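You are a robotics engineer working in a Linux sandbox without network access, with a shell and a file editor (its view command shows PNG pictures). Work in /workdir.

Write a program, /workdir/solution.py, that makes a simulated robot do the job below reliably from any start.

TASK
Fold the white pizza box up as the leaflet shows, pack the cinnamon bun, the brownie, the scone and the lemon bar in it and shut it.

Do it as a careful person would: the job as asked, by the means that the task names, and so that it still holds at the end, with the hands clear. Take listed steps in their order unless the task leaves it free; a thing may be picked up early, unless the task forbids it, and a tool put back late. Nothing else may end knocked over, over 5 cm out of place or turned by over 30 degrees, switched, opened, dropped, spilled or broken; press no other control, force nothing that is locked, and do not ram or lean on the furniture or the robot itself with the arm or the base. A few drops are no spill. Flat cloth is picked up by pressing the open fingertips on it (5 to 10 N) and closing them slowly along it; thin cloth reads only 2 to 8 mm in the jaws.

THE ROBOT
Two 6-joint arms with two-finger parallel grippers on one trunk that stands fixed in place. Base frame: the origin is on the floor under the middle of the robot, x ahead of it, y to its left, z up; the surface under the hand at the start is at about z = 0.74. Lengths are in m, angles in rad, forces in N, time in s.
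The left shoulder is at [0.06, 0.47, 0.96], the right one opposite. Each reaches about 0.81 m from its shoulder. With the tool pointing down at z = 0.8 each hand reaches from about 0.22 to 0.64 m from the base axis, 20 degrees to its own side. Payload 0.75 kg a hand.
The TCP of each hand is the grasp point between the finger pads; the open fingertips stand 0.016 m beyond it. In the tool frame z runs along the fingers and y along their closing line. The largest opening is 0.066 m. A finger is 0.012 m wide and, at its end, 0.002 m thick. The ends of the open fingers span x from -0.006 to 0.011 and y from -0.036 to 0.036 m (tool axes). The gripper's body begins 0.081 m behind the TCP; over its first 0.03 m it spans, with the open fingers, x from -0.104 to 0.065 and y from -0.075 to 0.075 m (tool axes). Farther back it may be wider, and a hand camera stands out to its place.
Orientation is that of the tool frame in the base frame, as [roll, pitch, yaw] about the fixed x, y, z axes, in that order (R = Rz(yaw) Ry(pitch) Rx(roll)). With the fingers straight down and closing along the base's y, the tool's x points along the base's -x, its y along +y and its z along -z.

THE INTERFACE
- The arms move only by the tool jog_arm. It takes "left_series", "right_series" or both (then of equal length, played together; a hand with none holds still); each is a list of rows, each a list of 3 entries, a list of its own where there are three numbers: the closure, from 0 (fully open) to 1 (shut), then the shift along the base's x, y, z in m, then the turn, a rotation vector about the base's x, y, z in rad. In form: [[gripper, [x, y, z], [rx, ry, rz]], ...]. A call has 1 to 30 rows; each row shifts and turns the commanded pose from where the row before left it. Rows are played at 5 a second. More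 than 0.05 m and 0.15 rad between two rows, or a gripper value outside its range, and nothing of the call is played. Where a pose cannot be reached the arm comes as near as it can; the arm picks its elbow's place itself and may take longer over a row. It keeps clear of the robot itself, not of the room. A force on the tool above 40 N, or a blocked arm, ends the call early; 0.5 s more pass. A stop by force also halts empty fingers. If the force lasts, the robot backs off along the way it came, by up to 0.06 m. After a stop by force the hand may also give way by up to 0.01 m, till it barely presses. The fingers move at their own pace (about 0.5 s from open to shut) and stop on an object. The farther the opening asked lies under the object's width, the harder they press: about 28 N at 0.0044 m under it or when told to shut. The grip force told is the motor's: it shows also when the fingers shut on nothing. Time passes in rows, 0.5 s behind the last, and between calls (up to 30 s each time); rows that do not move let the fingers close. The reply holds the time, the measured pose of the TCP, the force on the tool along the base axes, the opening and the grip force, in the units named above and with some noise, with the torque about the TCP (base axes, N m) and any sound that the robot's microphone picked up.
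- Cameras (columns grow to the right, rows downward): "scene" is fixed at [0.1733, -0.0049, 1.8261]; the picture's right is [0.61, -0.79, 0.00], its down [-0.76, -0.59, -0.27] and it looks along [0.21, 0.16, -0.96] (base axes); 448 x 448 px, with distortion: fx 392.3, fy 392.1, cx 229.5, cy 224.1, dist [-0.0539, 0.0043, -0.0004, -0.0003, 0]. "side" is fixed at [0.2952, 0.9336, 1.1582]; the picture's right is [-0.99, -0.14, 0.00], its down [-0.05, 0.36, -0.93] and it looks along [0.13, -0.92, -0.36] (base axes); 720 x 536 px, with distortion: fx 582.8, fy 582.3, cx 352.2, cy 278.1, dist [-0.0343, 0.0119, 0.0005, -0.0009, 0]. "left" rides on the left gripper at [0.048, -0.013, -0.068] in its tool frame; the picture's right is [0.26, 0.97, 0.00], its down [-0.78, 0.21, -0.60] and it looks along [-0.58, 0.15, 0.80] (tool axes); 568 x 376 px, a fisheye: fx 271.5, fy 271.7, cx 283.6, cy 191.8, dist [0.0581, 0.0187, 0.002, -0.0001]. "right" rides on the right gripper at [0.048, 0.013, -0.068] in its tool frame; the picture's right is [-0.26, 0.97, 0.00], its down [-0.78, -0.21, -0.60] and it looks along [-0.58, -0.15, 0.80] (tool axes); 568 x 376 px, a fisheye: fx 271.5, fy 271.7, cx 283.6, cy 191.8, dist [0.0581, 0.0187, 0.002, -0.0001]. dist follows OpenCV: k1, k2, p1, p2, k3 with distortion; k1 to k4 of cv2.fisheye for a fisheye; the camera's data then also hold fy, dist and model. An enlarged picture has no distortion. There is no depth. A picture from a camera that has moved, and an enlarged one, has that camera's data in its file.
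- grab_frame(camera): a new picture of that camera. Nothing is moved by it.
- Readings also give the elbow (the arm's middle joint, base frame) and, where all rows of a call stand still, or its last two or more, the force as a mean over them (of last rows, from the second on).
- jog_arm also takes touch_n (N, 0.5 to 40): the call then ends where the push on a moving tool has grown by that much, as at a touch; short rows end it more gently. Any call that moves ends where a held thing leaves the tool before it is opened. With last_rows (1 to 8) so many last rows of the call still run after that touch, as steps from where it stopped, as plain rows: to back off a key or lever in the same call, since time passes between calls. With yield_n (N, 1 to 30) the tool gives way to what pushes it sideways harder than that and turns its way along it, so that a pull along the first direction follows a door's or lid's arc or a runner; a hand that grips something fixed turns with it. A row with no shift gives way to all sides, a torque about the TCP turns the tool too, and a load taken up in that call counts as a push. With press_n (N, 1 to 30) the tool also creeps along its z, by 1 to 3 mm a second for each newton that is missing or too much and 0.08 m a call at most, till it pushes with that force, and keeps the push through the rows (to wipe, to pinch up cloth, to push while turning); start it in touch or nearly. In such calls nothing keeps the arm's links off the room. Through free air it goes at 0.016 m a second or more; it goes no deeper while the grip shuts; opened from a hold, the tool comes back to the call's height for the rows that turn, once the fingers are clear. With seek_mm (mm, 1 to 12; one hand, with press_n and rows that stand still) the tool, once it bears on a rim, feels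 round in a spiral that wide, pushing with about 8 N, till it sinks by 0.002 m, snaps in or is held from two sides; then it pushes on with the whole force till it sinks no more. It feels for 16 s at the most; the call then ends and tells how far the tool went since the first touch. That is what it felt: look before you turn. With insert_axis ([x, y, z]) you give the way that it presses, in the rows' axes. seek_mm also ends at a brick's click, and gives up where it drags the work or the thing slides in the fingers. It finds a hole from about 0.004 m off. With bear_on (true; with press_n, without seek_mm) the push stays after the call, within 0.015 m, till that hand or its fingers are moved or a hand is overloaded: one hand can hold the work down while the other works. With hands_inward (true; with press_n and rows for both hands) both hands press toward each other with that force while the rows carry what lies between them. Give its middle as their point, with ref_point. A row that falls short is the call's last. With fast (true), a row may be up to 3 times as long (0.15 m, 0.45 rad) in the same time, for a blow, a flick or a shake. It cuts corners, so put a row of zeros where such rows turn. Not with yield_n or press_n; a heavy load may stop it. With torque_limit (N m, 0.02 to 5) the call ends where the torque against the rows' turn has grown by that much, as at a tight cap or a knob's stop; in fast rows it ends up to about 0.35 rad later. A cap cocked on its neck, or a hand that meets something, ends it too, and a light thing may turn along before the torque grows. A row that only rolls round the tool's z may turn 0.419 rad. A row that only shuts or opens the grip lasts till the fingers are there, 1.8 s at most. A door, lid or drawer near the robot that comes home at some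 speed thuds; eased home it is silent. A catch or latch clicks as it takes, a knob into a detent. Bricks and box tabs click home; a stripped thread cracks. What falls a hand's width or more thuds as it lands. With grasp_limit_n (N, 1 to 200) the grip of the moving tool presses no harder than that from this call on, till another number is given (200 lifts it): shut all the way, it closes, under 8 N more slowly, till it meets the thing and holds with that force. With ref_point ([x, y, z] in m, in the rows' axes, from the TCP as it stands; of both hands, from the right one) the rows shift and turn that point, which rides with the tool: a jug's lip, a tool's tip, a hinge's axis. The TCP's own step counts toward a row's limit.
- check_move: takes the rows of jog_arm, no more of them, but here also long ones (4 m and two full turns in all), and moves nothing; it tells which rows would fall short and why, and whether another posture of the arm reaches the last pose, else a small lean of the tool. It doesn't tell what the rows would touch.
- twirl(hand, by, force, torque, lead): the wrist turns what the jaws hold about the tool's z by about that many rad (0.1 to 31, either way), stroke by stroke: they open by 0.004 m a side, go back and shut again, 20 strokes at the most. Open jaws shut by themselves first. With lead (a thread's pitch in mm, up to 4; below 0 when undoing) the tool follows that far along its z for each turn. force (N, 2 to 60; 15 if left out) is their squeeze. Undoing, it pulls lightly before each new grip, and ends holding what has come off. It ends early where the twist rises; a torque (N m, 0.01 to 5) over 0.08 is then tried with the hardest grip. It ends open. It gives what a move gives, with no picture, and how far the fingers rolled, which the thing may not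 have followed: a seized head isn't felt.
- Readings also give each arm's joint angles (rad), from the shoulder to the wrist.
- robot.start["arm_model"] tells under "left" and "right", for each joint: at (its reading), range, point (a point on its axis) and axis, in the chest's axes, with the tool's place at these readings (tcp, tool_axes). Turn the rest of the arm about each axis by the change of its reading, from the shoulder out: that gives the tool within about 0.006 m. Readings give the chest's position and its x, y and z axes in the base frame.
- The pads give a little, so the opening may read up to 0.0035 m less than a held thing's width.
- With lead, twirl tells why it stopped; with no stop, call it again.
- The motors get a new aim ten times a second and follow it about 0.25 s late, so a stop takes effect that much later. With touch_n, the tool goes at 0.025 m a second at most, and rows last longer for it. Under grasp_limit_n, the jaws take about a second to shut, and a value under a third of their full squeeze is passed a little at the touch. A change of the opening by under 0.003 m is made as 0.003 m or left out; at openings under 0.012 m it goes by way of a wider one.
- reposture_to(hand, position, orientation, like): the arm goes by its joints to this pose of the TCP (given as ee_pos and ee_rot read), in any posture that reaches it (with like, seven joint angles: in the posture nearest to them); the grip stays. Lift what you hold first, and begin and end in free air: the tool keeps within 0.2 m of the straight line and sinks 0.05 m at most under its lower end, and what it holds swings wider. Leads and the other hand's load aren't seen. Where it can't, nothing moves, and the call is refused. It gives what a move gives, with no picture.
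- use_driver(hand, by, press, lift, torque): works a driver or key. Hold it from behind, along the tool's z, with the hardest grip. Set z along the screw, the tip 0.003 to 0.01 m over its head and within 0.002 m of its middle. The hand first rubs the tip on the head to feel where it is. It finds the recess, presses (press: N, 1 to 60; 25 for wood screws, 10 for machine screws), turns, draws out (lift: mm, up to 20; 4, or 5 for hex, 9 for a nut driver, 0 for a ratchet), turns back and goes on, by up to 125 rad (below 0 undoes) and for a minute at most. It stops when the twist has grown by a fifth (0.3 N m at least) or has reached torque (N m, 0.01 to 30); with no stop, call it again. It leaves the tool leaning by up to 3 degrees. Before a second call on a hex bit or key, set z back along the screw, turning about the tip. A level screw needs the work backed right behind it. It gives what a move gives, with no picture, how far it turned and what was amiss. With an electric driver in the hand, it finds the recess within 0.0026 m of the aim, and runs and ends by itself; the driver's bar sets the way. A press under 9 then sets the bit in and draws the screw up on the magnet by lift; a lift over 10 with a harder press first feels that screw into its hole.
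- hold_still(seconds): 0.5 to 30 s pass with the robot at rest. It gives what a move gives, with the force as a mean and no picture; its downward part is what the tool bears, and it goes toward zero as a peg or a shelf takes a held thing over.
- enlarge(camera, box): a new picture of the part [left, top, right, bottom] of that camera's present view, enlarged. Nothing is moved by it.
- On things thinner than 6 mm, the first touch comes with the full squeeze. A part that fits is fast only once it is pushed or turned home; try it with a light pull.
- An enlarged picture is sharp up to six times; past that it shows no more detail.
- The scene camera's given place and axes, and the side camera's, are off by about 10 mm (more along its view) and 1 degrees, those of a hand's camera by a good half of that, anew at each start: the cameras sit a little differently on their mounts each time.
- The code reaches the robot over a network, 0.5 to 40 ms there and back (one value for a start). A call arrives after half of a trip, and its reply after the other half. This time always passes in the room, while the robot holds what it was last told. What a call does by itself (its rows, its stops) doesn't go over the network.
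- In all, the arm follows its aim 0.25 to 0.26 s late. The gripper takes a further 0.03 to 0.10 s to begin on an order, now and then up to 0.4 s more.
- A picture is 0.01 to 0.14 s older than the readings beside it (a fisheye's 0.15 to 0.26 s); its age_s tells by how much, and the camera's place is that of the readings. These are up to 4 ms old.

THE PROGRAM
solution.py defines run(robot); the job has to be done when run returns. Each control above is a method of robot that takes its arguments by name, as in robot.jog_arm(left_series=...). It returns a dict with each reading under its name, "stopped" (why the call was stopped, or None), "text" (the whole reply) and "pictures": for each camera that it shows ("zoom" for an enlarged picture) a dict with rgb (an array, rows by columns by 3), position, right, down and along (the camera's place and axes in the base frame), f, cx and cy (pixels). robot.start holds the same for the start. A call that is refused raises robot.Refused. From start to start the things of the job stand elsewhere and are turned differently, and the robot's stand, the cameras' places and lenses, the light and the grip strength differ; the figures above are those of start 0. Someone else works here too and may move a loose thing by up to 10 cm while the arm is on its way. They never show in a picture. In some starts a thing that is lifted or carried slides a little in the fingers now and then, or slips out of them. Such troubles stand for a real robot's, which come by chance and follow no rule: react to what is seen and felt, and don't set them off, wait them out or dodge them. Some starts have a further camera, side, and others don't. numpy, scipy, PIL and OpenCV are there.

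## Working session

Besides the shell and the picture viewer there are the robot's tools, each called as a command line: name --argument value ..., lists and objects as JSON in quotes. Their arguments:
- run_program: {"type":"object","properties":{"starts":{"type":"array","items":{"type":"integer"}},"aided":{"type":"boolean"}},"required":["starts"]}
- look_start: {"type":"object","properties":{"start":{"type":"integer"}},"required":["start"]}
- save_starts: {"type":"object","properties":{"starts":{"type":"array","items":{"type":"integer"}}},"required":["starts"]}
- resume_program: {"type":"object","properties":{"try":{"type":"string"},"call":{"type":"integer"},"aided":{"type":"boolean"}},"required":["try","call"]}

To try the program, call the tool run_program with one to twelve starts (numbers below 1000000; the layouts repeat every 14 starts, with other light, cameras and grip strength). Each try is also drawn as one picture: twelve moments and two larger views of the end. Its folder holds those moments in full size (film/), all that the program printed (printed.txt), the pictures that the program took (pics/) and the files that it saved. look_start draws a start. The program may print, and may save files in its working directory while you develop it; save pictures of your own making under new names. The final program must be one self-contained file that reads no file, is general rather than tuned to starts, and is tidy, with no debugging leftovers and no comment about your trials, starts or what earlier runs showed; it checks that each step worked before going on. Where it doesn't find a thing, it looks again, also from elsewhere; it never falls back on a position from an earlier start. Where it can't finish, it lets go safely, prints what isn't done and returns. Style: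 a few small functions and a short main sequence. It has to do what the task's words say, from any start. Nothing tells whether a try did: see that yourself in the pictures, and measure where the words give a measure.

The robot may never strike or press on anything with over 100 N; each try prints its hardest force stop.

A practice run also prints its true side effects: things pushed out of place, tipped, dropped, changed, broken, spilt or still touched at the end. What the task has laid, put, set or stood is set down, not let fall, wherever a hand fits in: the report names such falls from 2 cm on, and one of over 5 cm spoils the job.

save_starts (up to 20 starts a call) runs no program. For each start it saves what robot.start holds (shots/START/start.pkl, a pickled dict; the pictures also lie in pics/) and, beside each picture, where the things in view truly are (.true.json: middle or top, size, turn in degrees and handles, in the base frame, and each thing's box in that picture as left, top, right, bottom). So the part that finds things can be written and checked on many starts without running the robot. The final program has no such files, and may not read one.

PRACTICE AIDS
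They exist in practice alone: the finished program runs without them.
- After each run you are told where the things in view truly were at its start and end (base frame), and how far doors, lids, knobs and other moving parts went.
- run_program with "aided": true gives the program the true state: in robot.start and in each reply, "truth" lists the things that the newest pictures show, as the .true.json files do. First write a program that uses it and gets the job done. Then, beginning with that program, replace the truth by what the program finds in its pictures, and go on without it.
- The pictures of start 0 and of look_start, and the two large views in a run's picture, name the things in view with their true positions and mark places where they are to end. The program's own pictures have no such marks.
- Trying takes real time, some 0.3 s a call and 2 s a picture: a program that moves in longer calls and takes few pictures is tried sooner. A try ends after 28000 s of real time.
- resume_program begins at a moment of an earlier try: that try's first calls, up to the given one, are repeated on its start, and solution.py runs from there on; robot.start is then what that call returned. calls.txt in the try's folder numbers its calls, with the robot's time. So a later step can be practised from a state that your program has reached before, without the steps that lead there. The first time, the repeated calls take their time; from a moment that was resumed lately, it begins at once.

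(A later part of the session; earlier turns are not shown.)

```bash
cd /workdir && cat src/d_arms.py src/e_bot.py
```

```text
# ---------------------------------------------------------------- the arms

HANDS = ('left', 'right')
UPPER_ARM, FOREARM, HAND = np.hypot(59.55, 300), 300, 199.7
CROOK = np.arctan2(59.55, 300)
TOOL_ON_WRIST = turn(np.pi / 2 * Y)
JOINT_RANGE = np.array([[-3.05, -1.815, 0.42, -3.05, -1.83, -3.05], [3.05, 1.2217, 3.1, 3.05, 2.199, 3.05]])
JOINT_FRICTION = np.array([3, 14, 11, 4, 3, 7]) * 1e-3  # rad by which a joint trails
JOINT_STIFFNESS = np.array([80, 220, 200, 65, 100, 30]) * 1e3  # N mm per rad
JOINT_SAG = np.array([0, 2.7, 2.5, 15, 11, 0]) * 1e-6  # rad per N mm of the arm's own weight
FULL_OPENING = 66


@dataclass
class Aim:
    """Where a fingertip (-1 or 1, or 0 for midway between them) is to be, and the force that it is to exert."""
    point: np.ndarray
    axes: np.ndarray
    opening: float = 0
    finger: float = 0
    force: np.ndarray = field(default_factory=lambda: np.zeros(3))

    def lever(self):
        return self.axes @ [4, self.finger * self.opening / 2, 16]

    def tcp(self):
        return self.point - self.lever()

    def toward(self, other, share):
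        blend = {name: getattr(self, name) + share * (getattr(other, name) - getattr(self, name))
                 for name in ('point', 'opening', 'finger', 'force')}
        return Aim(axes=turn(share * turn_vector(other.axes @ self.axes.T)) @ self.axes, **blend)

    def moved(self, shift):
        return Aim(self.point + shift, self.axes, self.opening, self.finger)


def aim(box, point, axes, opening=0, finger=0, force=(0, 0, 0)):
    """An aim given in the box's frame. Its height is that of the fingertip's lowest corner."""
    corner = 5.5 * abs(axes[2, 0]) + 1.5 * abs(axes[2, 1])
    return Aim(box.world(point + corner * Z), box.axes() @ axes, opening, finger, yawed(box.pose[2]) @ force)


class Arm:
    """One arm's kinematics. `errors` are its joints' offsets, its shoulder's shift and turn, and its camera's."""

    def __init__(self, name, reply):
        self.name, self.side = name, 1 if name == 'left' else -1
        self.shoulder = np.array([60, 470 * self.side, 960.0])
        self.signs = np.array([-1, 1, 1, -1, 1, -1]) if name == 'left' else np.ones(6)
        self.errors, self.heading = np.zeros(18), np.zeros(6)
        self.read(reply)
        self.restart(self.joints, self.opening)

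    def read(self, reply):
        self.joints = np.delete(reply[self.name + '_joint angles'], 2) * self.signs
        self.opening = 1000 * reply[self.name + '_opening']
        self.load = np.r_[reply[self.name + '_contact_force'], 1000 * np.array(reply[self.name + '_torque'])]

    def restart(self, commanded, opening):
        """Go on from where the arm is, with these joint angles as the robot's last command."""
        self.commanded, self.wanted, self.sent = self.chain(commanded)[:2], self.joints, self.joints
        tcp, axes = self.tool(self.joints)
        self.aim = Aim(tcp + axes @ [4, 0, 16], axes, opening)

    def chain(self, joints):
        """The nominal TCP and tool axes, and a point on each joint's axis and its direction."""
        waist = turn(joints[0] * Z)
        elbow = self.shoulder + waist @ turn((joints[1] + CROOK) * Y) @ Z * UPPER_ARM
        forearm = waist @ turn((joints[1] + joints[2] - np.pi / 2) * Y)
        wrist = elbow + forearm[:, 0] * FOREARM
        bent = forearm @ turn(joints[3] * X) @ turn(joints[4] * Y)
        axes = bent @ turn(joints[5] * X) @ TOOL_ON_WRIST
        return (wrist + axes[:, 2] * HAND, axes, np.array([self.shoulder, self.shoulder, elbow, wrist, wrist, wrist]),
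                np.array([Z, waist[:, 1], waist[:, 1], forearm[:, 0], bent[:, 1], bent[:, 0]]))

    def tool(self, joints):
        """The true TCP and tool axes at these readings."""
        tcp, axes, *_ = self.chain(joints + self.errors[:6])
        lean = turn(self.errors[9:12])
        return self.shoulder + self.errors[6:9] + lean @ (tcp - self.shoulder), lean @ axes

    def camera(self, joints, eye, axes):
        """The true place and axes of the hand's camera, from those that are given at these readings."""
        (given_tcp, given, *_), (tcp, true) = self.chain(joints), self.tool(joints)
        return (tcp + true @ (given.T @ (eye - given_tcp) + self.errors[12:15]),
                true @ turn(self.errors[15:]) @ given.T @ axes)

    def solve(self, goal):
        """The joint readings that meet the aim, or None."""
        lean = turn(self.errors[9:12])
        axes = lean.T @ goal.axes
        wrist = lean.T @ (goal.tcp() - self.shoulder - self.errors[6:9]) - axes[:, 2] * HAND
        span = np.linalg.norm(wrist)
        if not 50 < span < UPPER_ARM + FOREARM:
            return None
        waist = np.arctan2(wrist[1], wrist[0])
        lift = np.arccos(wrist[2] / span) - np.arccos((UPPER_ARM ** 2 + span ** 2 - FOREARM ** 2) / (2 * UPPER_ARM * span)) - CROOK
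        elbow = np.arccos((span ** 2 - UPPER_ARM ** 2 - FOREARM ** 2) / (2 * UPPER_ARM * FOREARM)) + CROOK
        rest = (turn(waist * Z) @ turn((lift + elbow - np.pi / 2) * Y)).T @ axes @ TOOL_ON_WRIST.T
        joints = np.array([waist, lift, elbow, np.arctan2(rest[1, 0], -rest[2, 0]), np.arccos(np.clip(rest[0, 0], -1, 1)),
                           np.arctan2(rest[0, 1], rest[0, 2])]) - self.errors[:6]
        return joints if (joints > JOINT_RANGE[0]).all() and (joints < JOINT_RANGE[1]).all() else None

    def reaches(self, *goals):
        return all(self.solve(goal) is not None for goal in goals)

    def give(self, joints, force, torque):
        """How far the joints give way under a load at the TCP, and under the arm's own weight."""
        tcp, axes, points, lines = self.chain(joints)
        masses = [(points[1] + points[2]) / 2, (points[2] + points[3]) / 2, points[3] + axes @ [-20, 0, 100]]
        weight = sum(np.cross(lines, mass - points)[:, 2] * (np.arange(6) < borne) * newtons
                     for mass, borne, newtons in zip(masses, (2, 4, 6), (7.85, 8.83, 8.34)))
        return (np.cross(lines, tcp - points) @ force + lines @ torque) / JOINT_STIFFNESS, JOINT_SAG * weight

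    def command(self, joints, goal):
        """The pose to ask for, so that in spite of friction and sag the arm comes to these joint angles."""
        push, sag = self.give(joints, goal.force, np.cross(goal.lever(), goal.force))
        self.heading = np.clip(self.heading + (joints + push - self.sent) / 0.001, -1, 1)
        self.wanted, self.sent, self.aim = joints, joints + push, goal
        return self.chain(self.sent + sag + JOINT_FRICTION * self.heading)[:2]

    def command_after_stop(self):
        """A stop changes the robot's command to the one that keeps the arm where it is."""
        return self.joints + self.give(self.joints, np.zeros(3), np.zeros(3))[1]

    def lag(self):
        """Where the fingertip is, from where it should be."""
        tcp, axes = self.tool(self.joints)
        return tcp + replace(self.aim, axes=axes).lever() - self.aim.point

    def aside(self):
        return Aim(np.array([240, 450 * self.side, TABLE + 290]), leaning(6, 0), self.aim.opening)


class Arms:
    """Moves both arms through aims."""

    def __init__(self, robot):
        self.robot = robot
        self.arms = {hand: Arm(hand, robot.start) for hand in HANDS}
        self.left, self.right = self.arms.values()

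    def call(self, control, **arguments):
        reply = getattr(self.robot, control)(**arguments)
        if 'left_opening' in reply:
            for arm in self.arms.values():
                arm.read(reply)
        return reply

    def wait(self, seconds):
        self.call('hold_still', seconds=seconds)

    def joints_for(self, hand, goal):
        joints = self.arms[hand].solve(goal)
        if joints is None:
            raise Failed(f'the {hand} hand cannot reach {goal.point.round()}')
        return joints

    def reposture(self, hand, goal):
        """Go by the robot's own planning; afterwards its command is known exactly."""
        arm, joints = self.arms[hand], self.joints_for(hand, goal)
        tcp, axes, *_ = arm.chain(joints)
        self.call('reposture_to', hand=hand, position=(tcp / 1000).tolist(), like=np.insert(joints * arm.signs, 2, 0).tolist(),
                  orientation=Rotation.from_matrix(axes).as_euler('xyz').tolist())
        arm.restart(joints, arm.aim.opening)

    def rows_to(self, poses):
        """The rows that take each hand's command to its next pose."""
        moves = {hand: (tcp - self.arms[hand].commanded[0], turn_vector(axes @ self.arms[hand].commanded[1].T))
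                 for hand, (tcp, axes, _) in poses.items()}
        count = 1 + int(max(max(np.linalg.norm(shift) / 49, np.linalg.norm(spin) / 0.147) for shift, spin in moves.values()))
        row = {}
        for hand, (shift, spin) in moves.items():
            *self.arms[hand].commanded, opening = poses[hand]
            row[hand + '_series'] = [float(np.clip(1 - opening / FULL_OPENING, 0, 1)),
                                     (shift / count / 1000).tolist(), (spin / count).tolist()]
        return [row] * count

    def play(self, steps, grip=None, carrying=False):
        """Send the steps. Card that leaves the fingers only interrupts them; any other stop is a failure."""
        poses = [{hand: (*self.arms[hand].command(joints, goal), goal.opening) for hand, (joints, goal) in step.items()}
                 for step in steps]
        while poses:
            rows, done = [], []
            while len(set(done)) < len(poses) and len(rows) < 26:
                rows += self.rows_to(poses[len(set(done))])
                done += [len(set(done))] * (len(rows) - len(done))
            series = {key: [row[key] for row in rows] for key in rows[0]}
            reply = self.call('jog_arm', **series, **({'grasp_limit_n': grip} if grip else {}))
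            if not reply['stopped']:
                poses = poses[done[-1] + 1:]
                continue
            idle = {hand: (*arm.commanded, arm.aim.opening) for hand, arm in self.arms.items()}
            row = re.search(r'row (\d+)', reply['text'])
            self.wait(1)
            for arm in self.arms.values():
                arm.commanded = arm.chain(arm.command_after_stop())[:2]
            if carrying or 'left the tool' not in reply['stopped'] or not row:
                for arm in self.arms.values():
                    arm.restart(arm.command_after_stop(), arm.aim.opening)
                raise Failed(reply['stopped'])
            poses = [{**idle, **pose} for pose in poses[done[min(int(row[1]), len(done)) - 1]:]]

    def go(self, speed=100, spin=0.7, grip=None, carrying=False, **ways):
        """Move the named hands together, straight from aim to aim, at up to these mm/s and rad/s."""
        ways = {hand: way if isinstance(way, list) else [way] for hand, way in ways.items()}
        steps, starts = [], {hand: self.arms[hand].aim for hand in ways}
        for k in range(max(map(len, ways.values()))):
            ends = {hand: way[min(k, len(way) - 1)] for hand, way in ways.items()}
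            count = int(np.ceil(max(max(5 * np.linalg.norm(end.tcp() - start.tcp()) / speed,
                                        5 * np.linalg.norm(turn_vector(end.axes @ start.axes.T)) / spin,
                                        abs(end.opening - start.opening) / 22, np.linalg.norm(end.force - start.force) / 5, 0.5)
                                    for start, end in zip(starts.values(), ends.values()))))
            for share in np.arange(1, count + 1) / count:
                goals = {hand: starts[hand].toward(end, share) for hand, end in ends.items()}
                steps.append({hand: (self.joints_for(hand, goal), goal) for hand, goal in goals.items()})
            starts = ends
        self.play(steps, grip, carrying)

    def swing(self, **goals):
        """Move the named hands through free air, evenly in each joint."""
        ways = {hand: (self.arms[hand].wanted, self.joints_for(hand, goal)) for hand, goal in goals.items()}
        count = 2 + int(max(max(np.abs(end - start).max() / 0.12,
                                np.linalg.norm(goals[hand].tcp() - self.arms[hand].aim.tcp()) / 40)
                            for hand, (start, end) in ways.items()))
        self.play([{hand: (start + share * (end - start), goals[hand]) for hand, (start, end) in ways.items()}
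                   for share in np.arange(1, count + 1) / count])

    def rise(self, *hands, height=80):
        """Stop pushing and go straight up to at least this height over the table."""
        now = {hand: self.arms[hand].aim for hand in hands}
        self.go(150, **{hand: [at.moved(0), at.moved(max(0, TABLE + height - at.point[2]) * Z)] for hand, at in now.items()})

    def step_aside(self, *hands):
        self.swing(**{hand: self.arms[hand].aside() for hand in hands})
        for hand in hands:
            self.reposture(hand, self.arms[hand].aside())


# ---------------------------------------------------------------- finding things and calibrating

SHOTS = {  # fingertips in the blank's frame, lean towards X and Y, direction of the closing line
    'left': [((60, 150, 100), 10, -15, -60), ((50, 260, 120), 15, -10, -30), ((0, 320, 140), 0, 0, 0),
             ((0, 190, 100), 0, -10, 0), ((-20, 120, 90), -10, -30, 0), ((-60, 250, 110), -10, -10, 35),
             ((-70, 140, 100), 12, 0, 90), ((-60, 130, 110), 0, -27, 90), ((-30, 110, 110), 0, -20, 140),
             ((0, 80, 100), 0, -40, 180)],
    'right': [((70, -20, 100), -7, 10, 0), ((0, 40, 110), 0, 15, 0), ((-70, -20, 100), 7, 0, 0),
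              ((0, -150, 100), 0, 15, 0), ((20, -200, 110), 30, 0, -20), ((0, -150, 120), 0, 45, 0),
              ((-50, -40, 120), 0, 40, 90), ((-70, -220, 110), 0, 15, 90), ((-20, -230, 110), -25, 0, 130),
              ((0, -260, 110), 0, 0, 170)]}


class Bot(Arms):
    """The arms, the scene camera and what is known of the box and of what stands around it."""

    def __init__(self, robot):
        super().__init__(robot)
        self.scene = View(robot.start['pictures']['scene'])
        self.box = Box([400, -50, 0])
        self.board = Frame([400, 150, 0])
        self.board_home = self.on_table = self.map = None

    def aim(self, *arguments, **more):
        return aim(self.box, *arguments, **more)

    def scene_view(self, centre=None, size=0):
        """A picture of the scene camera: all of it, or enlarged to about this size around a point."""
        if centre is None:
            picture = self.call('grab_frame', camera='scene')['pictures']['scene']
        else:
            limits = np.array(self.scene.rgb.shape[1::-1])
            half = np.minimum(size / 2 * self.scene.lens['f'] / np.linalg.norm(centre - self.scene.eye), limits / 2)
            middle = np.clip(self.scene.project(centre), half, limits - half)
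            frame = np.r_[middle - half, middle + half].astype(int).tolist()
            picture = self.call('enlarge', camera='scene', box=frame)['pictures']['zoom']
        view = View(picture)
        view.eye, view.axes = self.scene.eye, self.scene.axes
        return view

    def hand_view(self, hand):
        """A picture of a hand's camera, with its corrected place, and the place that was given."""
        self.wait(0.5)
        view, arm = View(self.call('grab_frame', camera=hand)['pictures'][hand]), self.arms[hand]
        given = arm.joints, view.eye, view.axes
        view.eye, view.axes = arm.camera(*given)
        return view, given

    def look(self, ranges={}, slack=20, **expected):
        """Measure the box anew, and the creases that have a range given. Tells how far it had moved."""
        before = self.box = self.box.altered(**expected)
        corners = before.world([before.on('flap', [0, -329, 0]), before.on('inner', [0, 190, 0]), [0, 90, 0], [0, -90, 0]])
        middle, size = (corners.min(0) + corners.max(0)) / 2, np.linalg.norm(np.ptp(corners, axis=0)) / 2 + 170
        for search in (False, True):
            if search:
                self.box = search_box(self.scene_view(), before, 180, before.pose[2] + np.arange(-60, 61, 5))
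            view = self.scene_view(middle + [*(self.box.pose - before.pose)[:2], 0], size + 110)
            plan = Plan(view, self.box.world([0, before.local(middle)[1], 0]), size, 1.2)
            self.box = fit_box(plan, self.box, ranges, slack)
            if plan.mismatch(self.box) < (0.33 if search else 0.25):
                return np.linalg.norm((self.box.pose - before.pose) * (1, 1, 2))
        self.box = before
        raise Failed('the box does not look as it should')

    def follow(self, **expected):
        """A look in the middle of a step. Where the hands hide too much of the box, the last measure stands."""
        try:
            return self.look(**expected)
        except Failed:
            return 0

    def confirm(self):
        """A last look, with the hands about to touch the box."""
        if self.look() > 20:
            raise Failed('the box has been moved')

    def angle(self, crease):
        return self.box.angle[crease]


def find_blank(bot):
    """Clear the view, find the flat blank and correct the scene camera's height and tilt by it."""
    for hand, arm in bot.arms.items():
        bot.reposture(hand, arm.aside())
    bot.box = search_box(bot.scene_view(), Box([400, -50, 0]), 300, range(-180, 180, 5))
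    middle = bot.box.world([0, -70, 0])
    view = bot.scene_view(middle, 620)
    bot.box = fit_box(Plan(view, middle, 310, 1.5), bot.box, {})
    if not view.align(bot.box, (6, 3, 2)):
        return False
    bot.scene.eye, bot.scene.axes, bot.on_table = view.eye, view.axes, bot.box.world(BORDER)
    return True


def place_camera(view, box):
    """Correct a hand camera's place by the flat blank: roughly by its area, then by its border."""
    seen = fit_box(Plan(view, box.world([0, -70, 0]), 380, 4), box, {}, 70)
    spin = yawed(box.pose[2] - seen.pose[2])
    view.eye, view.axes = box.world([0, 0, 0]) + spin @ (view.eye - seen.world([0, 0, 0])), spin @ view.axes
    return view.align(box, (50, 25, 12, 6, 3, 2))


def fit_arms(bot, shots):
    """Fit the arms' errors, and the scene camera's place along the table, to the hand cameras' pictures."""
    spread = np.r_[25, 25, 0.02, np.tile(np.repeat([0.1, 0.1, 10, 0.02, 8, 0.015], 3), 2)]
    origin = bot.box.world([0, 0, 0])

    def misfit(scaled):
        values = scaled * spread
        bot.left.errors, bot.right.errors = values[3:].reshape(2, -1)
        spin, rows = turn(values[2] * Z), [scaled]
        for arm, given, view in shots:
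            eye, axes = arm.camera(*given)
            twist = turn_vector(spin @ view.axes @ axes.T)
            shift = origin + spin @ (view.eye - origin) + [*values[:2], 0] - eye
            rows += [shift + np.cross(twist, 90 * axes[:, 2]), 100 * twist]
        return np.concatenate(rows)

    best = np.zeros(len(spread))
    for _ in range(5):
        best = least_squares(misfit, best, loss='soft_l1', max_nfev=15).x
        residuals = np.linalg.norm(misfit(best)[len(spread):].reshape(-1, 6), axis=1)
        if residuals.max() < 1.5:
            break
        del shots[residuals.argmax()]
    x, y, spin = (best * spread)[:3]
    bot.scene.eye = origin + turn(spin * Z) @ (bot.scene.eye - origin) + [x, y, 0]
    bot.scene.axes = turn(spin * Z) @ bot.scene.axes
    bot.box.pose += [x, y, np.degrees(spin)]
    bot.on_table += [x, y, 0]
    if bot.board_home:
        bot.board_home.pose[:2] += x, y
    return residuals.max()


def calibrate(bot):
    """Look at the flat blank from many poses of each hand, to learn where the fingertips truly are."""
    bot.step_aside(*HANDS)
    bot.look()
    shots = []
    for hand, arm in bot.arms.items():
        for point, lean_x, lean_y, closing in SHOTS[hand]:
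            goal = bot.aim(point, leaning(lean_x, lean_y, yawed(closing) @ X), FULL_OPENING)
            if arm.reaches(goal):
                bot.swing(**{hand: goal})
                view, given = bot.hand_view(hand)
                if place_camera(view, bot.box):
                    shots.append((arm, given, view))
        bot.step_aside(hand)
        if sum(shot[0] is arm for shot in shots) < 5:
            return False
    return bot.look() < 2.5 and fit_arms(bot, shots) < 1.5


def find_pastries(bot):
    """Each pastry's score, foot and yaw, from a picture of where the board was seen, or else of the whole table."""
    half = 190
    for centre in (bot.board.pose[:2], None):
        if centre is None:
            centre = find_pastry(bot.scene_view(), PASTRIES[2], [450, 50], 500, BOARD, 2.5)[1][:2]
        view = bot.scene_view(np.r_[centre, TABLE], 2 * half + 60)
        found = {pastry.name: find_pastry(view, pastry, centre, half, BOARD) for pastry in PASTRIES}
        if min(score for score, *_ in found.values()) > 0.55:
            break
    return found


def distance_from(mask):
    """How far each pixel lies outside the mask; negative inside."""
    return cv2.distanceTransform(1 - mask, cv2.DIST_L2, 5) - cv2.distanceTransform(mask, cv2.DIST_L2, 5)


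def survey(bot):
    """Map how far each spot is from the things on the table, and how far inside the part of it that they show to be there."""
    bot.step_aside(*HANDS)
    bot.look()
    plan = Plan(bot.scene_view(), [450, 0, TABLE], 700, 4)
    feet = np.array([foot for score, foot, _ in find_pastries(bot).values() if score > 0.55])
    if len(feet) < len(PASTRIES):
        return False
    middle = feet.mean(0)
    corners = (feet - middle) @ [1, 1j, 0]
    bot.board = Frame([*middle[:2], np.angle(-np.sum(corners ** 4), deg=True) / 4])
    board = bot.board.world(BOARD_HALF * SQUARE)
    bot.on_table = np.r_[bot.on_table, board]
    taken = ((plan.card > 0.3) | (plan.take(plan.view.warmth) < -0.9)) & (plan.points[..., 0] > 250)
    taken &= cv2.dilate(plan.draw(bot.box), np.ones((7, 7), 'u1')) == 0
    taken = cv2.morphologyEx(taken.astype('u1'), cv2.MORPH_OPEN, np.ones((5, 5), 'u1'))
    cv2.fillConvexPoly(taken, plan.project(board).round().astype('i4'), 1)
    lain_on = plan.project(np.r_[bot.on_table, [[550, 0, TABLE]]])
    table = cv2.fillConvexPoly(np.zeros_like(taken), cv2.convexHull(lain_on.round().astype('i4')), 1)
    bot.map = plan, distance_from(taken) * plan.step, -distance_from(table) * plan.step
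    return True
```

```bash
cd /workdir && cat src/f_steps.py
```

```text
# ---------------------------------------------------------------- moving the box

@dataclass
class Place:
    """The box's pose that suits the arms best, the bounds within which they still reach, the limit of the left arm's
    stretch, a point of the box that needs the table under it, and the outline that box and hands need free."""
    best: tuple
    low: tuple
    high: tuple
    stretch: float
    foot: tuple
    outline: list

    def drawback(self, bot, poses):
        def least(image, points):
            across, along = np.reshape(points, (-1, 2)).T
            spots = np.stack([x + across * cos(yaw) - along * sin(yaw), y + across * sin(yaw) + along * cos(yaw)], -1)
            return sample(image, (spots - plan.corner[:2]) / plan.step).min(1)

        plan, room, footing = bot.map
        x, y, yaw = poses.T[..., None]
        starts, runs, _ = edges_of(np.array(self.outline, float))
        excess = np.c_[np.maximum(self.low - poses, poses - self.high) * (1, 1, 3), x - y - 4 * np.minimum(yaw, 0) - self.stretch,
                       -least(room, starts + np.linspace(0, 1, 12)[:, None, None] * runs) / 2, -least(footing, self.foot) / 2]
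        return np.sum(((poses - self.best) / (15, 35, 8)) ** 2, 1) + np.sum((np.maximum(excess, 0) / 3) ** 2, 1)

    def goal(self, bot):
        poses = np.mgrid[tuple(slice(low, high + 1, step) for low, high, step in zip(self.low, self.high, (4, 4, 1.0)))]
        poses = poses.reshape(3, -1).T
        return poses[self.drawback(bot, poses).argmin()]

    def holds_box(self, bot):
        goal = self.goal(bot)
        now, best = self.drawback(bot, np.array([bot.box.pose, goal]))
        return now < best + 3 or np.linalg.norm((bot.box.pose - goal) * (1, 1, 2)) < 6


FLAT_LID = [(120, -268), (62, -345), (-120, -345)]
FLAT_PLACE = Place((404, -132, 0), (400, -144, -4), (428, -80, 6), 556, (0, 45),
                   [(-150, 140), (-78, 196), (78, 196), (130, 140), (148, -20), *FLAT_LID])
OPEN_PLACE = replace(FLAT_PLACE, low=(372, -144, -8))
FRONT_PLACE = Place((400, -75, 0), (376, -103, -6), (416, -35, 2), 482, (0, 105),
                    [(-130, 150), (-60, 222), (20, 222), (78, 196), (125, 135), *FLAT_LID])
LID_PLACE = Place((397, -70, -5), (369, -102, -13), (409, -30, 0), 530, (0, 80),
                  [(-90, 110), (90, 110), (150, -275), (95, -450), (-70, -450)])
WING_PLACE = replace(LID_PLACE, best=(405, -70, -2), low=(393, -86, -8), high=(417, -30, 2),
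                     outline=[(-90, 110), (90, 110), (150, -230), *FLAT_LID])
PACKING_PLACE = Place((390, 20, 0), (366, -36, -8), (410, 40, 6), 430, (-25, 40), [(-88, 100), (88, 100), (100, -300), (-100, -300)])
SHUTTING_PLACE = replace(PACKING_PLACE, low=(366, -100, -12), stretch=520, foot=(-25, 90))


def boxes_towards(box, goal):
    return [box.altered(box.pose + share * (goal - box.pose)) for share in np.linspace(0, 1, 6)]


def on_floor(box, height=CARD, force=(0, 0, 0), twist=0):
    """The right fingertips on the middle of the tray's floor."""
    return aim(box, (0, -16, height), yawed(twist) @ leaning(0, 15), 46, force=force)


def against_friction(way):
    """The way with the pull added that sliding along it takes."""
    travel = way[-1].point - way[0].point
    pull = 5 * travel / max(np.linalg.norm(travel), 6)
    return [replace(goal, force=goal.force + pull) for goal in way] + way[-1:]


def feel(bot, **presses):
    """Press down, and correct the arms' height by where the fingertips come to rest."""
    for _ in range(5):
        bot.go(60, **presses)
        errors = [bot.arms[hand].lag()[2] for hand in presses]
        for hand, error in zip(presses, errors):
            bot.arms[hand].errors[8] -= error
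        if np.abs(errors).max() < 1:
            return


def slide(bot, goal):
    """Press on the card and push it over the table. Only two hands can turn it."""
    def presses(box, height, force=(0, 0, 0)):
        right = {'right': on_floor(box, height, force, twist)}
        return right if left is None else {**right, 'left': aim(box, (0, 162, height), left, 46, force=force)}

    twist = max(0, -15 - bot.box.pose[2])
    for left in [yawed(twist + more) @ leaning(0, -lean) for more, lean in ((0, 25), (25, 30), (50, 37))] + [None]:
        most = 0 if left is None else 25
        boxes = boxes_towards(bot.box, np.r_[goal[:2], np.clip(goal[2], *(bot.box.pose[2] + [-most, most]))])
        if left is None or bot.left.reaches(*[presses(box, height)['left'] for box in boxes for height in (-10, 100)]):
            break
    bot.swing(**presses(bot.box, 90))
    if bot.look() > 8:
        return
    bot.go(**presses(bot.box, 15))
    feel(bot, **presses(bot.box, CARD, -10 * Z))
    steps = [presses(box, CARD, -10 * Z) for box in boxes_towards(bot.box, boxes[-1].pose)]
    bot.box = boxes[-1]
    bot.go(60, **{hand: against_friction([step[hand] for step in steps]) for hand in steps[0]})
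    bot.rise(*steps[0], height=90)
    bot.look(slack=30)


def slide_to(bot, place, times=3):
    for _ in range(times):
        if not place.holds_box(bot):
            slide(bot, place.goal(bot))


def poke(arm, point, force=0):
    """The shut fingers at a point, leaning well towards their shoulder."""
    return Aim(point + Z, yawed(bearing(point - arm.shoulder) - 90) @ leaning(0, 40, Y), force=-force * Z)


def board_pushing(bot, shift):
    """The fingertips' way along the table that pushes the board by the middle of an edge."""
    along = unit(shift)
    edge = bot.board.world([0, 0, 0]) - along * BOARD_HALF / np.abs(along @ bot.board.axes()).max()
    return np.linspace(edge - 35 * along, edge + shift, 5)


def push_board(bot, arm, way):
    """Go just over the table, and feel its height again after each stretch."""
    bot.swing(**{arm.name: poke(arm, way[0] + 90 * Z)})
    bot.go(**{arm.name: poke(arm, way[0] + 15 * Z)})
    for start, end in zip(way, way[1:]):
        feel(bot, **{arm.name: poke(arm, start, 8)})
        bot.go(40, **{arm.name: [poke(arm, start + 2 * Z), poke(arm, end + 2 * Z)]})
    bot.go(60, **{arm.name: [poke(arm, (way[-2] + way[-1]) / 2 + 10 * Z)]})
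    bot.rise(arm.name)


def make_room(bot):
    """If the board lies where the box's front has to be folded, push it away from the blank for the time being."""
    def in_the_way():
        return np.abs(bot.board.local(Frame(FRONT_PLACE.low).world([120, 135, 0]))[:2]).max() < 45

    sides = np.r_[bot.board.axes().T[:2], -bot.board.axes().T[:2]]
    way = board_pushing(bot, 150 * sides[np.argmax(sides[:, :2] @ (bot.board.pose - bot.box.pose)[:2])])
    if not in_the_way() or not bot.right.reaches(poke(bot.right, way[-1])):
        return True
    bot.board_home = bot.board_home or bot.board
    push_board(bot, bot.right, way)
    bot.board = Frame(bot.board.pose + (way[-1] - way[1]) * [1, 1, 0])
    return survey(bot) and not in_the_way()


# ---------------------------------------------------------------- the tray

def about_hinge(angle, radius, inward=0, onward=0):
    """How far out and up a point on a raised panel lies, and a force towards its hinge and onward round it."""
    return ((radius * cos(angle) + CARD / 2 * sin(angle), radius * sin(angle)),
            (-inward * cos(angle) - onward * sin(angle), onward * cos(angle) - inward * sin(angle)))


def beside(box, side, opening, at, axes, force=(0, 0)):
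    """The outer fingertip so far out from a side wall's hinge and so far up."""
    return aim(box, (side * (76.6 + at[0]), -10 - 10 * side, at[1]), axes, opening, side, (side * force[0], 0, force[1]))


def holding_floor(box, side, height, force=(0, 0, 0)):
    """The left fingertips on the floor, clear of the side wall that is being folded."""
    return aim(box, (22, 45, height) if side == NEAR else (-17, 30, height), leaning(0, -40), 47 - 3 * side, force=force)


def start_near_side(bot):
    """Push a finger pad against the flat wall's edge and lift it by friction, till a crease stays."""
    def tip(at, force=(0, 0)):
        return beside(bot.box, NEAR, FULL_OPENING, at, leaning(7, 0), force)

    def hold(height, force=(0, 0, 0)):
        return holding_floor(bot.box, NEAR, height, force)

    bot.swing(left=hold(80), right=tip((60, 80)))
    for _ in range(3):
        bot.confirm()
        bot.go(70, left=[hold(CARD + 3), hold(CARD, -19 * Z)], right=[tip((57, 12)), tip((57, 6))])
        bot.go(70, right=tip((56, 0), (0, -1)))
        for down in (2, 0, -2):
            bot.go(30, left=hold(CARD, (-5, 0, -19)), right=tip((51, 0), (-12, -down)))
            if bot.right.lag()[0] > -4:
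                break
        bot.go(25, right=[tip((51, 0), (-12, 0))] + [tip(*about_hinge(angle, 50, 12, 5)) for angle in (6, 14, 22, 28, 36)])
        slipped = np.linalg.norm(bot.right.lag()) > 14
        bot.go(60, left=hold(CARD, -19 * Z), right=[tip(at) for at in ((46, 28), (62, 26))])
        if not slipped:
            return


def start_far_side(bot):
    """Hold the flat wall down and tilt the blank up by the near wall, till a crease stays."""
    def hold(height, force=(0, 0, 0)):
        return bot.aim((106, -15, height), leaning(0, 12, Y), 40, force=force)

    def wall(tilt, opening, height=26, lift=0):
        rotation = turn(np.radians(tilt) * Y)
        point = 76.6 * X + rotation @ [-153.2 - height * cos(bot.angle('near side')), 46, height]
        return bot.aim(point, rotation @ leaning(0, -46), opening, force=lift * Z)

    bot.swing(left=wall(0, 40, 80), right=hold(80))
    bot.confirm()
    bot.go(120, left=wall(0, 40), right=[hold(10), hold(CARD, -14 * Z)])
    bot.go(grip=12, left=[wall(0, 0)] * 3)
    bot.go(70, left=[wall(tilt, 0, lift=2) for tilt in (8, 16, 24, 34)])
    bot.wait(4)
    bot.go(70, left=[wall(24, 0), wall(15, 0)])
    bot.rise('right')
    bot.go(60, left=[wall(8, 0), wall(1, 0)] + [wall(1, 36)] * 2 + [wall(0, 36, 80)])
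    bot.swing(left=holding_floor(bot.box, FAR, 80), right=beside(bot.box, FAR, 50, (62, 80), leaning(-7, 12)))


def fold_side(bot, side):
    """The left hand holds the floor. A right fingertip gets under the side wall and lays it well over."""
    name = named('side', side)

    def tip(opening, at, force=(0, 0)):
        return beside(bot.box, side, opening, at, leaning(5, 10) if side == NEAR else leaning(-7, 12), force)

    def hold(height, force=(0, 0, 0)):
        return holding_floor(bot.box, side, height, force)

    slide_to(bot, FLAT_PLACE if side == NEAR else OPEN_PLACE)
    if bot.angle(name) > 30:
        bot.swing(left=hold(80), right=tip(50, (62, 80)))
    else:
        (start_near_side if side == NEAR else start_far_side)(bot)
        bot.box.angle[name] = 13
    bot.look()
    bot.go(80, left=[hold(CARD + 3), hold(CARD, -19 * Z)], right=[tip(50, (62, 12)), tip(50, (60, 2))])
    under = [tip(50, (48, 2), (-7, 0)), tip(50, (42, 12), (-8, 1)), tip(45, (34, 22), (-8, 1)), tip(40, (23, 30), (-8, 1))]
    over = ((75, 35), (90, 30), (105, 30), (120, 30), (135, 25), (155 + 3 * side, 20))
    bot.go(40, left=hold(CARD, (3 * side, 0, -19)),
           right=under + [tip(opening, *about_hinge(angle, 38, 0, 6)) for angle, opening in over])
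    bot.wait(7)
    back = ((130, 38, 25), (110, 38, 25), (90, 40, 45), (75, 42, 50))
    bot.go(80, left=hold(CARD, -15 * Z),
           right=[tip(opening, *about_hinge(angle, radius)) for angle, radius, opening in back] + [tip(50, (12, 70))])
    bot.rise(*HANDS)
    bot.step_aside(*HANDS)
    ears = {named('ear', side, end): (-45, 5) for end in (FRONT, BACK)}
    bot.look({name: (0, 110), **ears}, 30, **{name: 88})
    return bot.angle(name) > 72


def fold_ear(bot, side, end):
    """One hand holds the floor. The other pushes the ear in and then pinches it towards its side wall."""
    name, wall = named('ear', side, end), named('side', side)
    hand, holder = HANDS if end == FRONT else HANDS[::-1]

    def hold(height, force=(0, 0, 0)):
        return on_floor(bot.box, height, force) if end == FRONT else bot.aim((0, 40, height), leaning(0, -40), 55, force=force)

    def tip(inward, along, height, opening, finger, force=(0, 0)):
        point = side * (76.6 - inward), end * (78.2 + along), height
        return bot.aim(point, axes, opening, finger * side, (-side * force[0], end * force[1], 0))

    def go(speed, *way):
        bot.go(speed, **{hand: list(way)})

    slide_to(bot, FRONT_PLACE if end == FRONT else OPEN_PLACE)
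    axes = leaning(-3 * side, -28 if end == FRONT else 8)
    bot.swing(**{holder: hold(80), hand: tip(-37, 45, 80, 55, 1)})
    bot.confirm()
    bot.go(**{holder: [hold(12), hold(CARD, -18 * Z)]})
    if bot.angle(name) < 45:
        go(80, tip(-37, 45, 20, 55, 1), tip(-24, 45, 9, 40, 1))
        axes = leaning(0, -30) if end == FRONT else axes
        go(40, *[tip(46 * sin(a) - 2, 46 * cos(a) + 7 * sin(a), 9, 25, 1, (3 * cos(a), -3 * sin(a))) for a in range(0, 101, 20)])
        bot.wait(4)
        axes = leaning(0, -28 if end == FRONT else 5)
        go(100, tip(46, 25, 12, 25, 1), tip(40, 40, 68, 25, 1))
    axes = leaning(0, -28 if end == FRONT else 5)
    go(100, tip(38, 58, 68, 64, -1), tip(38, 50, 16, 64, -1))
    axes = leaning(0, -30) if end == FRONT else axes
    go(50, tip(40, 20, 16, 64, -1), tip(40, 0, 16, 64, -1, (0, -3)), tip(38, -18, 16, 58, -1, (0, -3)),
       tip(33, -30, 16, 45, -1, (0, -2)), tip(22, -36, 16, 23, -1))
    bot.wait(6)
    go(80, tip(38, -20, 16, 60, -1), tip(40, 10, 20, 62, -1), tip(40, 20, 68, 62, -1))
    bot.rise(*HANDS)
    bot.step_aside(*HANDS)
    bot.look({name: (-45, 120), wall: (60, 110)}, **{name: 88})
    return bot.angle(name) > 80


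def raise_front(bot):
    """Crease the front hinge by tilting the tray up, then get a fingertip under the front and stand it up."""
    def hold(height, force=(0, 0, 0)):
        return bot.aim((0, 112, height), leaning(0, -32), 50, force=force)

    def wall(tilt, opening, height=26, lift=0):
        point = (-76.6 - height * cos(bot.angle('near side')), 81.6 - 106 * cos(tilt) + height * sin(tilt),
                 106 * sin(tilt) + height * cos(tilt))
        return bot.aim(point, leaning(6, 12 - tilt / 3), opening, force=lift * Z)

    def tip(at, force=(0, 0), opening=55):
        return bot.aim((-20, 81.6 + at[0], at[1]), leaning(0, -25, Y), opening, 1, (0, *force))

    slide_to(bot, FRONT_PLACE)
    if bot.angle('front') < 8:
        bot.swing(left=hold(80), right=wall(0, 40, 80))
        bot.confirm()
        bot.go(150, left=[hold(10), hold(CARD, -14 * Z)], right=wall(0, 40))
        bot.go(grip=12, right=[wall(0, 0)] * 2)
        bot.go(60, right=[wall(tilt, 0, lift=2) for tilt in (8, 16, 24, 34)])
        bot.wait(4)
        bot.go(60, right=[wall(24, 0), wall(15, 0)])
        bot.rise('left')
        bot.go(60, right=[wall(8, 0), wall(1, 0), wall(1, 30), wall(0, 30, 75)])
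        bot.look({'front': (0, 30)}, front=13)
    bot.swing(left=tip((124, 80)), right=on_floor(bot.box, 75))
    bot.go(150, left=[tip((124, 10)), tip((118, 3))], right=[on_floor(bot.box, 10), on_floor(bot.box, CARD, -18 * Z)])
    up = ((15, 92), (30, 92), (45, 90), (60, 86), (75, 78), (92, 68))
    bot.go(50, left=[tip((94, 4), (-2, 0))] + [tip(*about_hinge(angle, radius, 0, 3)) for angle, radius in up])
    bot.wait(5)
    bot.go(80, left=[tip(*about_hinge(*at)) for at in ((70, 85), (50, 100), (42, 125))] + [tip((118, 130), opening=20)])
    bot.look({'front': (0, 80)}, front=49)
    return bot.angle('front') > 35


def roll_front(bot):
    """Roll the wall's top and the inner wall over the ears, squeeze them together and push the tabs home."""
    def tip(y, z, lean, opening, force=(0, 0)):
        return bot.aim((-20, y, z), leaning(8, -lean, Y), opening, -1, (0, *force))

    bot.go(150, right=[on_floor(bot.box, CARD, -18 * Z)])
    bot.go(left=[tip(175, 120, 27, 50), tip(165, 62, 27, 50)])
    bot.go(50, left=[tip(150, 62, 27, 50), tip(120, 80, 27, 50, (-1, 0)), tip(84, 92, 27, 50, (-2, 0)), tip(62, 88, 25, 55, (-2, -2)),
                     tip(46, 78, 24, 58, (-1, -4)), tip(36, 66, 22, 60, (0, -5))])
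    bot.wait(5)
    for step in (tip(54, 77, 25, 50, (1, -3)), tip(54, 60, 25, 44, (0, -5)), tip(53, 45, 15, 37, (1, -7))):
        bot.go(30, left=step)
        bot.wait(1)
    bot.go(80, right=[on_floor(bot.box)] + [bot.aim((0, y, z), leaning(0, lean), 46) for y, z, lean in ((-18, 25, 27), (-30, 62, 30), (-90, 100, 20))])
    bot.go(30, left=tip(58, 34, 8, 28, (1, -6)))
    bot.follow(front=88, rim=90, inner=55)
    for lean in (-7, -10, -13):
        bot.go(30, left=tip(59, 12, lean, 28, (0, -3)))
        bot.go(30, grip=200, left=[tip(66, 10, lean, 10), tip(74, 10, lean, 0)])
        bot.wait(2)
        if bot.left.opening < 11:
            break
    bot.go(30, grip=9, left=[tip(78, 10, 0, 0)] * 2)
    bot.wait(2)
    bot.go(15, left=tip(78, 8, 0, 0, (0, -15)))
    bot.wait(2)
    thickness = bot.left.opening
    bot.go(60, left=[tip(78, 12, 0, 0)] + [tip(55, 12, 0, 46)] * 4 + [tip(55, 80, 5, 46)])
    bot.step_aside(*HANDS)
    bot.look({name: (75, 100) for name in ('near side', 'far side')}, front=89, rim=80, inner=99, **{'near side': 89, 'far side': 89})
    return 6 < thickness < 11


# ---------------------------------------------------------------- the lid

def on_front(box, opening=0, height=18, force=(0, 0, 0)):
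    """The left fingertips on both faces of the finished front wall."""
    return aim(box, (-10, 78.5, height), leaning(12, 0, Y), opening, force=force)


def hold_front(bot):
    if bot.left.aim.opening > 0:
        bot.swing(left=on_front(bot.box, 36, 80))
        bot.confirm()
        bot.go(150, left=on_front(bot.box, 36))
        bot.go(grip=200, left=[on_front(bot.box)] * 3)
        if not 6 < bot.left.opening < 12:
            raise Failed('the front wall is not in the fingers')


def tipping(bot, *angles):
    """The left hand's way that tips the tray over its front edge through these angles."""
    way = [on_front(bot.box.altered(tip=angle), force=-6 * Z) for angle in angles]
    bot.box.tip = angles[-1]
    return way


def drag_to(bot, place):
    """Move the box by its front wall."""
    hold_front(bot)
    if not place.holds_box(bot):
        goal = place.goal(bot)
        bot.go(left=tipping(bot, 0) + [on_front(box, 0, 19) for box in boxes_towards(bot.box, goal)])
        bot.box = bot.box.altered(goal)
        bot.go(left=tipping(bot, 0))
        bot.look()


def leave_at(bot, place):
    """Bring the box to the place, if it is not there, and take the left hand off it."""
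    if bot.left.aim.opening == 0 or not place.holds_box(bot):
        drag_to(bot, place)
        bot.go(left=[on_front(bot.box, 30), on_front(bot.box, 30, 80)])
        bot.step_aside('left')
        bot.look({'back': (0, 70)})


def astride(box, panel, point, along, opening, flip=1):
    """Fingertips on both faces of a panel at this point of the blank, pointing along the blank."""
    rotation, shift = box.frames()[panel]
    return Aim(box.world(rotation @ [*point, CARD / 2] + shift), box.axes() @ rotation @ tool_axes([*along, 0], flip * Z), opening)


def raise_back(bot):
    """Tip the tray to lift the lid off the table, get under the lid and swing it upright."""
    def tip(angle, radius=205, lean=45):
        return aim(bot.box.altered(tip=0), (0, -81.6 - radius * cos(angle), radius * sin(angle)), leaning(0, lean, Y))

    drag_to(bot, LID_PLACE)
    bot.go(left=tipping(bot, 8, 16))
    bot.swing(right=tip(28, 300, 25))
    bot.go(grip=200, right=[tip(20, 290, 25), tip(6, 275), tip(6, 225), tip(7)])
    bot.go(left=tipping(bot, 8, 0), right=[tip(14), tip(20)])
    bot.go(120, right=[tip(angle, lean=45 - angle / 6) for angle in (30, 40, 55, 70, 85, 96)])
    bot.wait(6)
    bot.go(120, right=[tip(angle, lean=45 - angle / 6) for angle in (80, 65, 50, 35, 25)] + [tip(25, 280, 25), tip(40, 320, 15)])
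    bot.step_aside('right')
    bot.look({'back': (0, 70)}, back=37)
    return bot.angle('back') > 24


def slant_lid(bot, slope):
    """Hold the tray tipped so that the lid slants up at an angle at which the right hand can take its edges."""
    drag_to(bot, LID_PLACE)
    bot.go(left=tipping(bot, np.clip(slope - bot.angle('back'), 5, 25)))
    bot.look({'back': (0, 70)})


def twist_wing(bot, side):
    """Take the wing by its faces and turn it in."""
    name = named('wing', side)

    def at(angle, opening, off=0):
        point = side * (90 + off * sin(30)), -243 - off * cos(30)
        return astride(bot.box.altered(**{name: angle}), name, point, (-side * sin(30), cos(30)), opening, -1)

    slant_lid(bot, 44 if side == FAR else 55)
    bot.swing(right=at(25, 62, 65).moved(20 * Z))
    bot.go(right=[at(25, 62, 65), at(20, 62)])
    bot.go(grip=200, right=[at(20, 0)] * 3)
    bot.go(right=[at(angle, 0) for angle in (40, 55, 70, 85, 100, 112)])
    bot.wait(4)
    bot.go(right=[at(angle, 0) for angle in (95, 80, 62)] + [at(62, 30), at(62, 30, 80)])
    bot.step_aside('right')
    bot.look({name: (0, 100), 'back': (0, 70)}, **{name: 58})
    return bot.angle(name) > 42


def twist_flap(bot):
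    """Take the flap by its faces and turn it in, while the lid comes down flat on the table."""
    def at(opening, y=-296, **angles):
        return astride(bot.box.altered(**angles), 'flap', (0, y), (0, 1), opening)

    slant_lid(bot, 46)
    bot.swing(right=at(60, -385, flap=15).moved(30 * Z))
    bot.go(right=[at(60, -360, flap=15), at(60, flap=15)])
    bot.go(grip=200, right=[at(0, flap=15)] * 3)
    for tip, back, flap in ((0.6, 0.8, 40), (0.3, 0.6, 65), (0, 0.3, 85), (0, -0.03, 100)):
        bot.go(left=tipping(bot, tip * bot.box.tip), right=at(0, back=back * bot.angle('back'), flap=flap))
    bot.wait(5)
    bot.go(right=[at(0, back=0, flap=85), at(50, back=0, flap=85), at(50, back=0, flap=85).moved(70 * Z)])
    bot.step_aside('right')
    bot.look({'flap': (0, 100), 'back': (0, 20)}, back=1, flap=55)
    return bot.angle('flap') > 40


def crease_wing(bot, side):
    """With the lid flat on the table, lay the wing over and press it, so that it stays upright."""
    name, radius = named('wing', side), 28

    def at(out, height, lean, opening, finger=0, inward=0, down=0):
        return bot.aim((side * (72.2 + out), -212, height), leaning(side * lean, 0, -X), opening, -side * finger, (-side * inward, 0, -down))

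    def held(angle, *force):
        return at(radius * cos(angle), CARD / 2 + radius * sin(angle), angle - 90, 0, 0, *force)

    def pressed(angle, lean, opening, *force):
        out, height = about_hinge(angle, radius)[0]
        return at(out, height + CARD / 2 * (1 - cos(angle)), lean, opening, 1, *force)

    drag_to(bot, WING_PLACE)
    bot.swing(right=at(12, 95, 0, 60))
    bot.confirm()
    raised = 130 * sin(bot.angle('back')) * Z
    bot.go(right=at(12, 26, 0, 60).moved(raised))
    bot.go(grip=200, right=[at(4, 28, 0, 25).moved(raised)] + [held(90).moved(raised)] * 4)
    bot.go(right=[held(90, 0, 2), held(103, 0, 4), held(116, 0, 6), held(131, 0, 8), held(131, 2, 9)])
    bot.follow(back=0, **{name: 131})
    bot.wait(3)
    bot.go(30, 0.4, right=[pressed(133, 36, 12, 2, 9), pressed(136, 24, 18, 2, 9), pressed(140, 10, 26, 2, 9)])
    bot.follow(**{name: 138})
    bot.go(30, right=[pressed(148, 4, 30, 2, 9), pressed(157, 0, 30, 2, 9)])
    bot.wait(6)
    bot.go(60, right=[pressed(135, 0, 32), pressed(105, 0, 35), at(15, 32, 0, 45, 1), at(18, 85, 0, 45, 1)])
    bot.step_aside('right')
    bot.look({name: (30, 115), 'back': (0, 20)}, **{name: 90})
    return bot.angle(name) > 83


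def behind_lid(box, sweep, along=128, off=0, push=0):
    """The shut right fingers on the lid's outside. The back wall takes the sweep's first 90 degrees, the lid the rest."""
    slope = sweep + box.tip
    lean = np.interp(slope, (30, 90, 180), (55, 45, 12))
    depth = CARD / 2 + off + 25 * np.tan(np.radians(max(0, 113 - lean - slope)))
    point = box.altered(back=min(sweep, 90), lid=max(0, sweep - 90)).on('lid', [0, -132.4 - along, -depth])
    return Aim(box.world(point), box.axes() @ leaning(0, lean + box.tip, Y), force=-push * Z)


def stand_lid(bot):
    """Swing the lid up again."""
    def at(*how):
        return behind_lid(bot.box, *how)

    drag_to(bot, LID_PLACE)
    bot.swing(right=at(0, 225, -110))
    bot.go(left=tipping(bot, 6, 12), right=at(0, 220, -20))
    bot.go(right=[at(0, 205, 8), at(0, 128, 8)])
    for tip, sweep in ((8, 10), (4, 20), (0, 30)):
        bot.go(left=tipping(bot, tip), right=at(sweep))
    bot.go(120, right=[at(sweep) for sweep in (45, 60, 75, 90, 100, 112)])
    bot.wait(3)
    bot.go(120, right=[at(sweep) for sweep in (90, 75, 60, 45)] + [at(45, 128, 35), at(45, 200, 35)])
    bot.step_aside('right')
    bot.look({'back': (0, 70)}, back=38, lid=5)
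    return bot.angle('back') > 20
```

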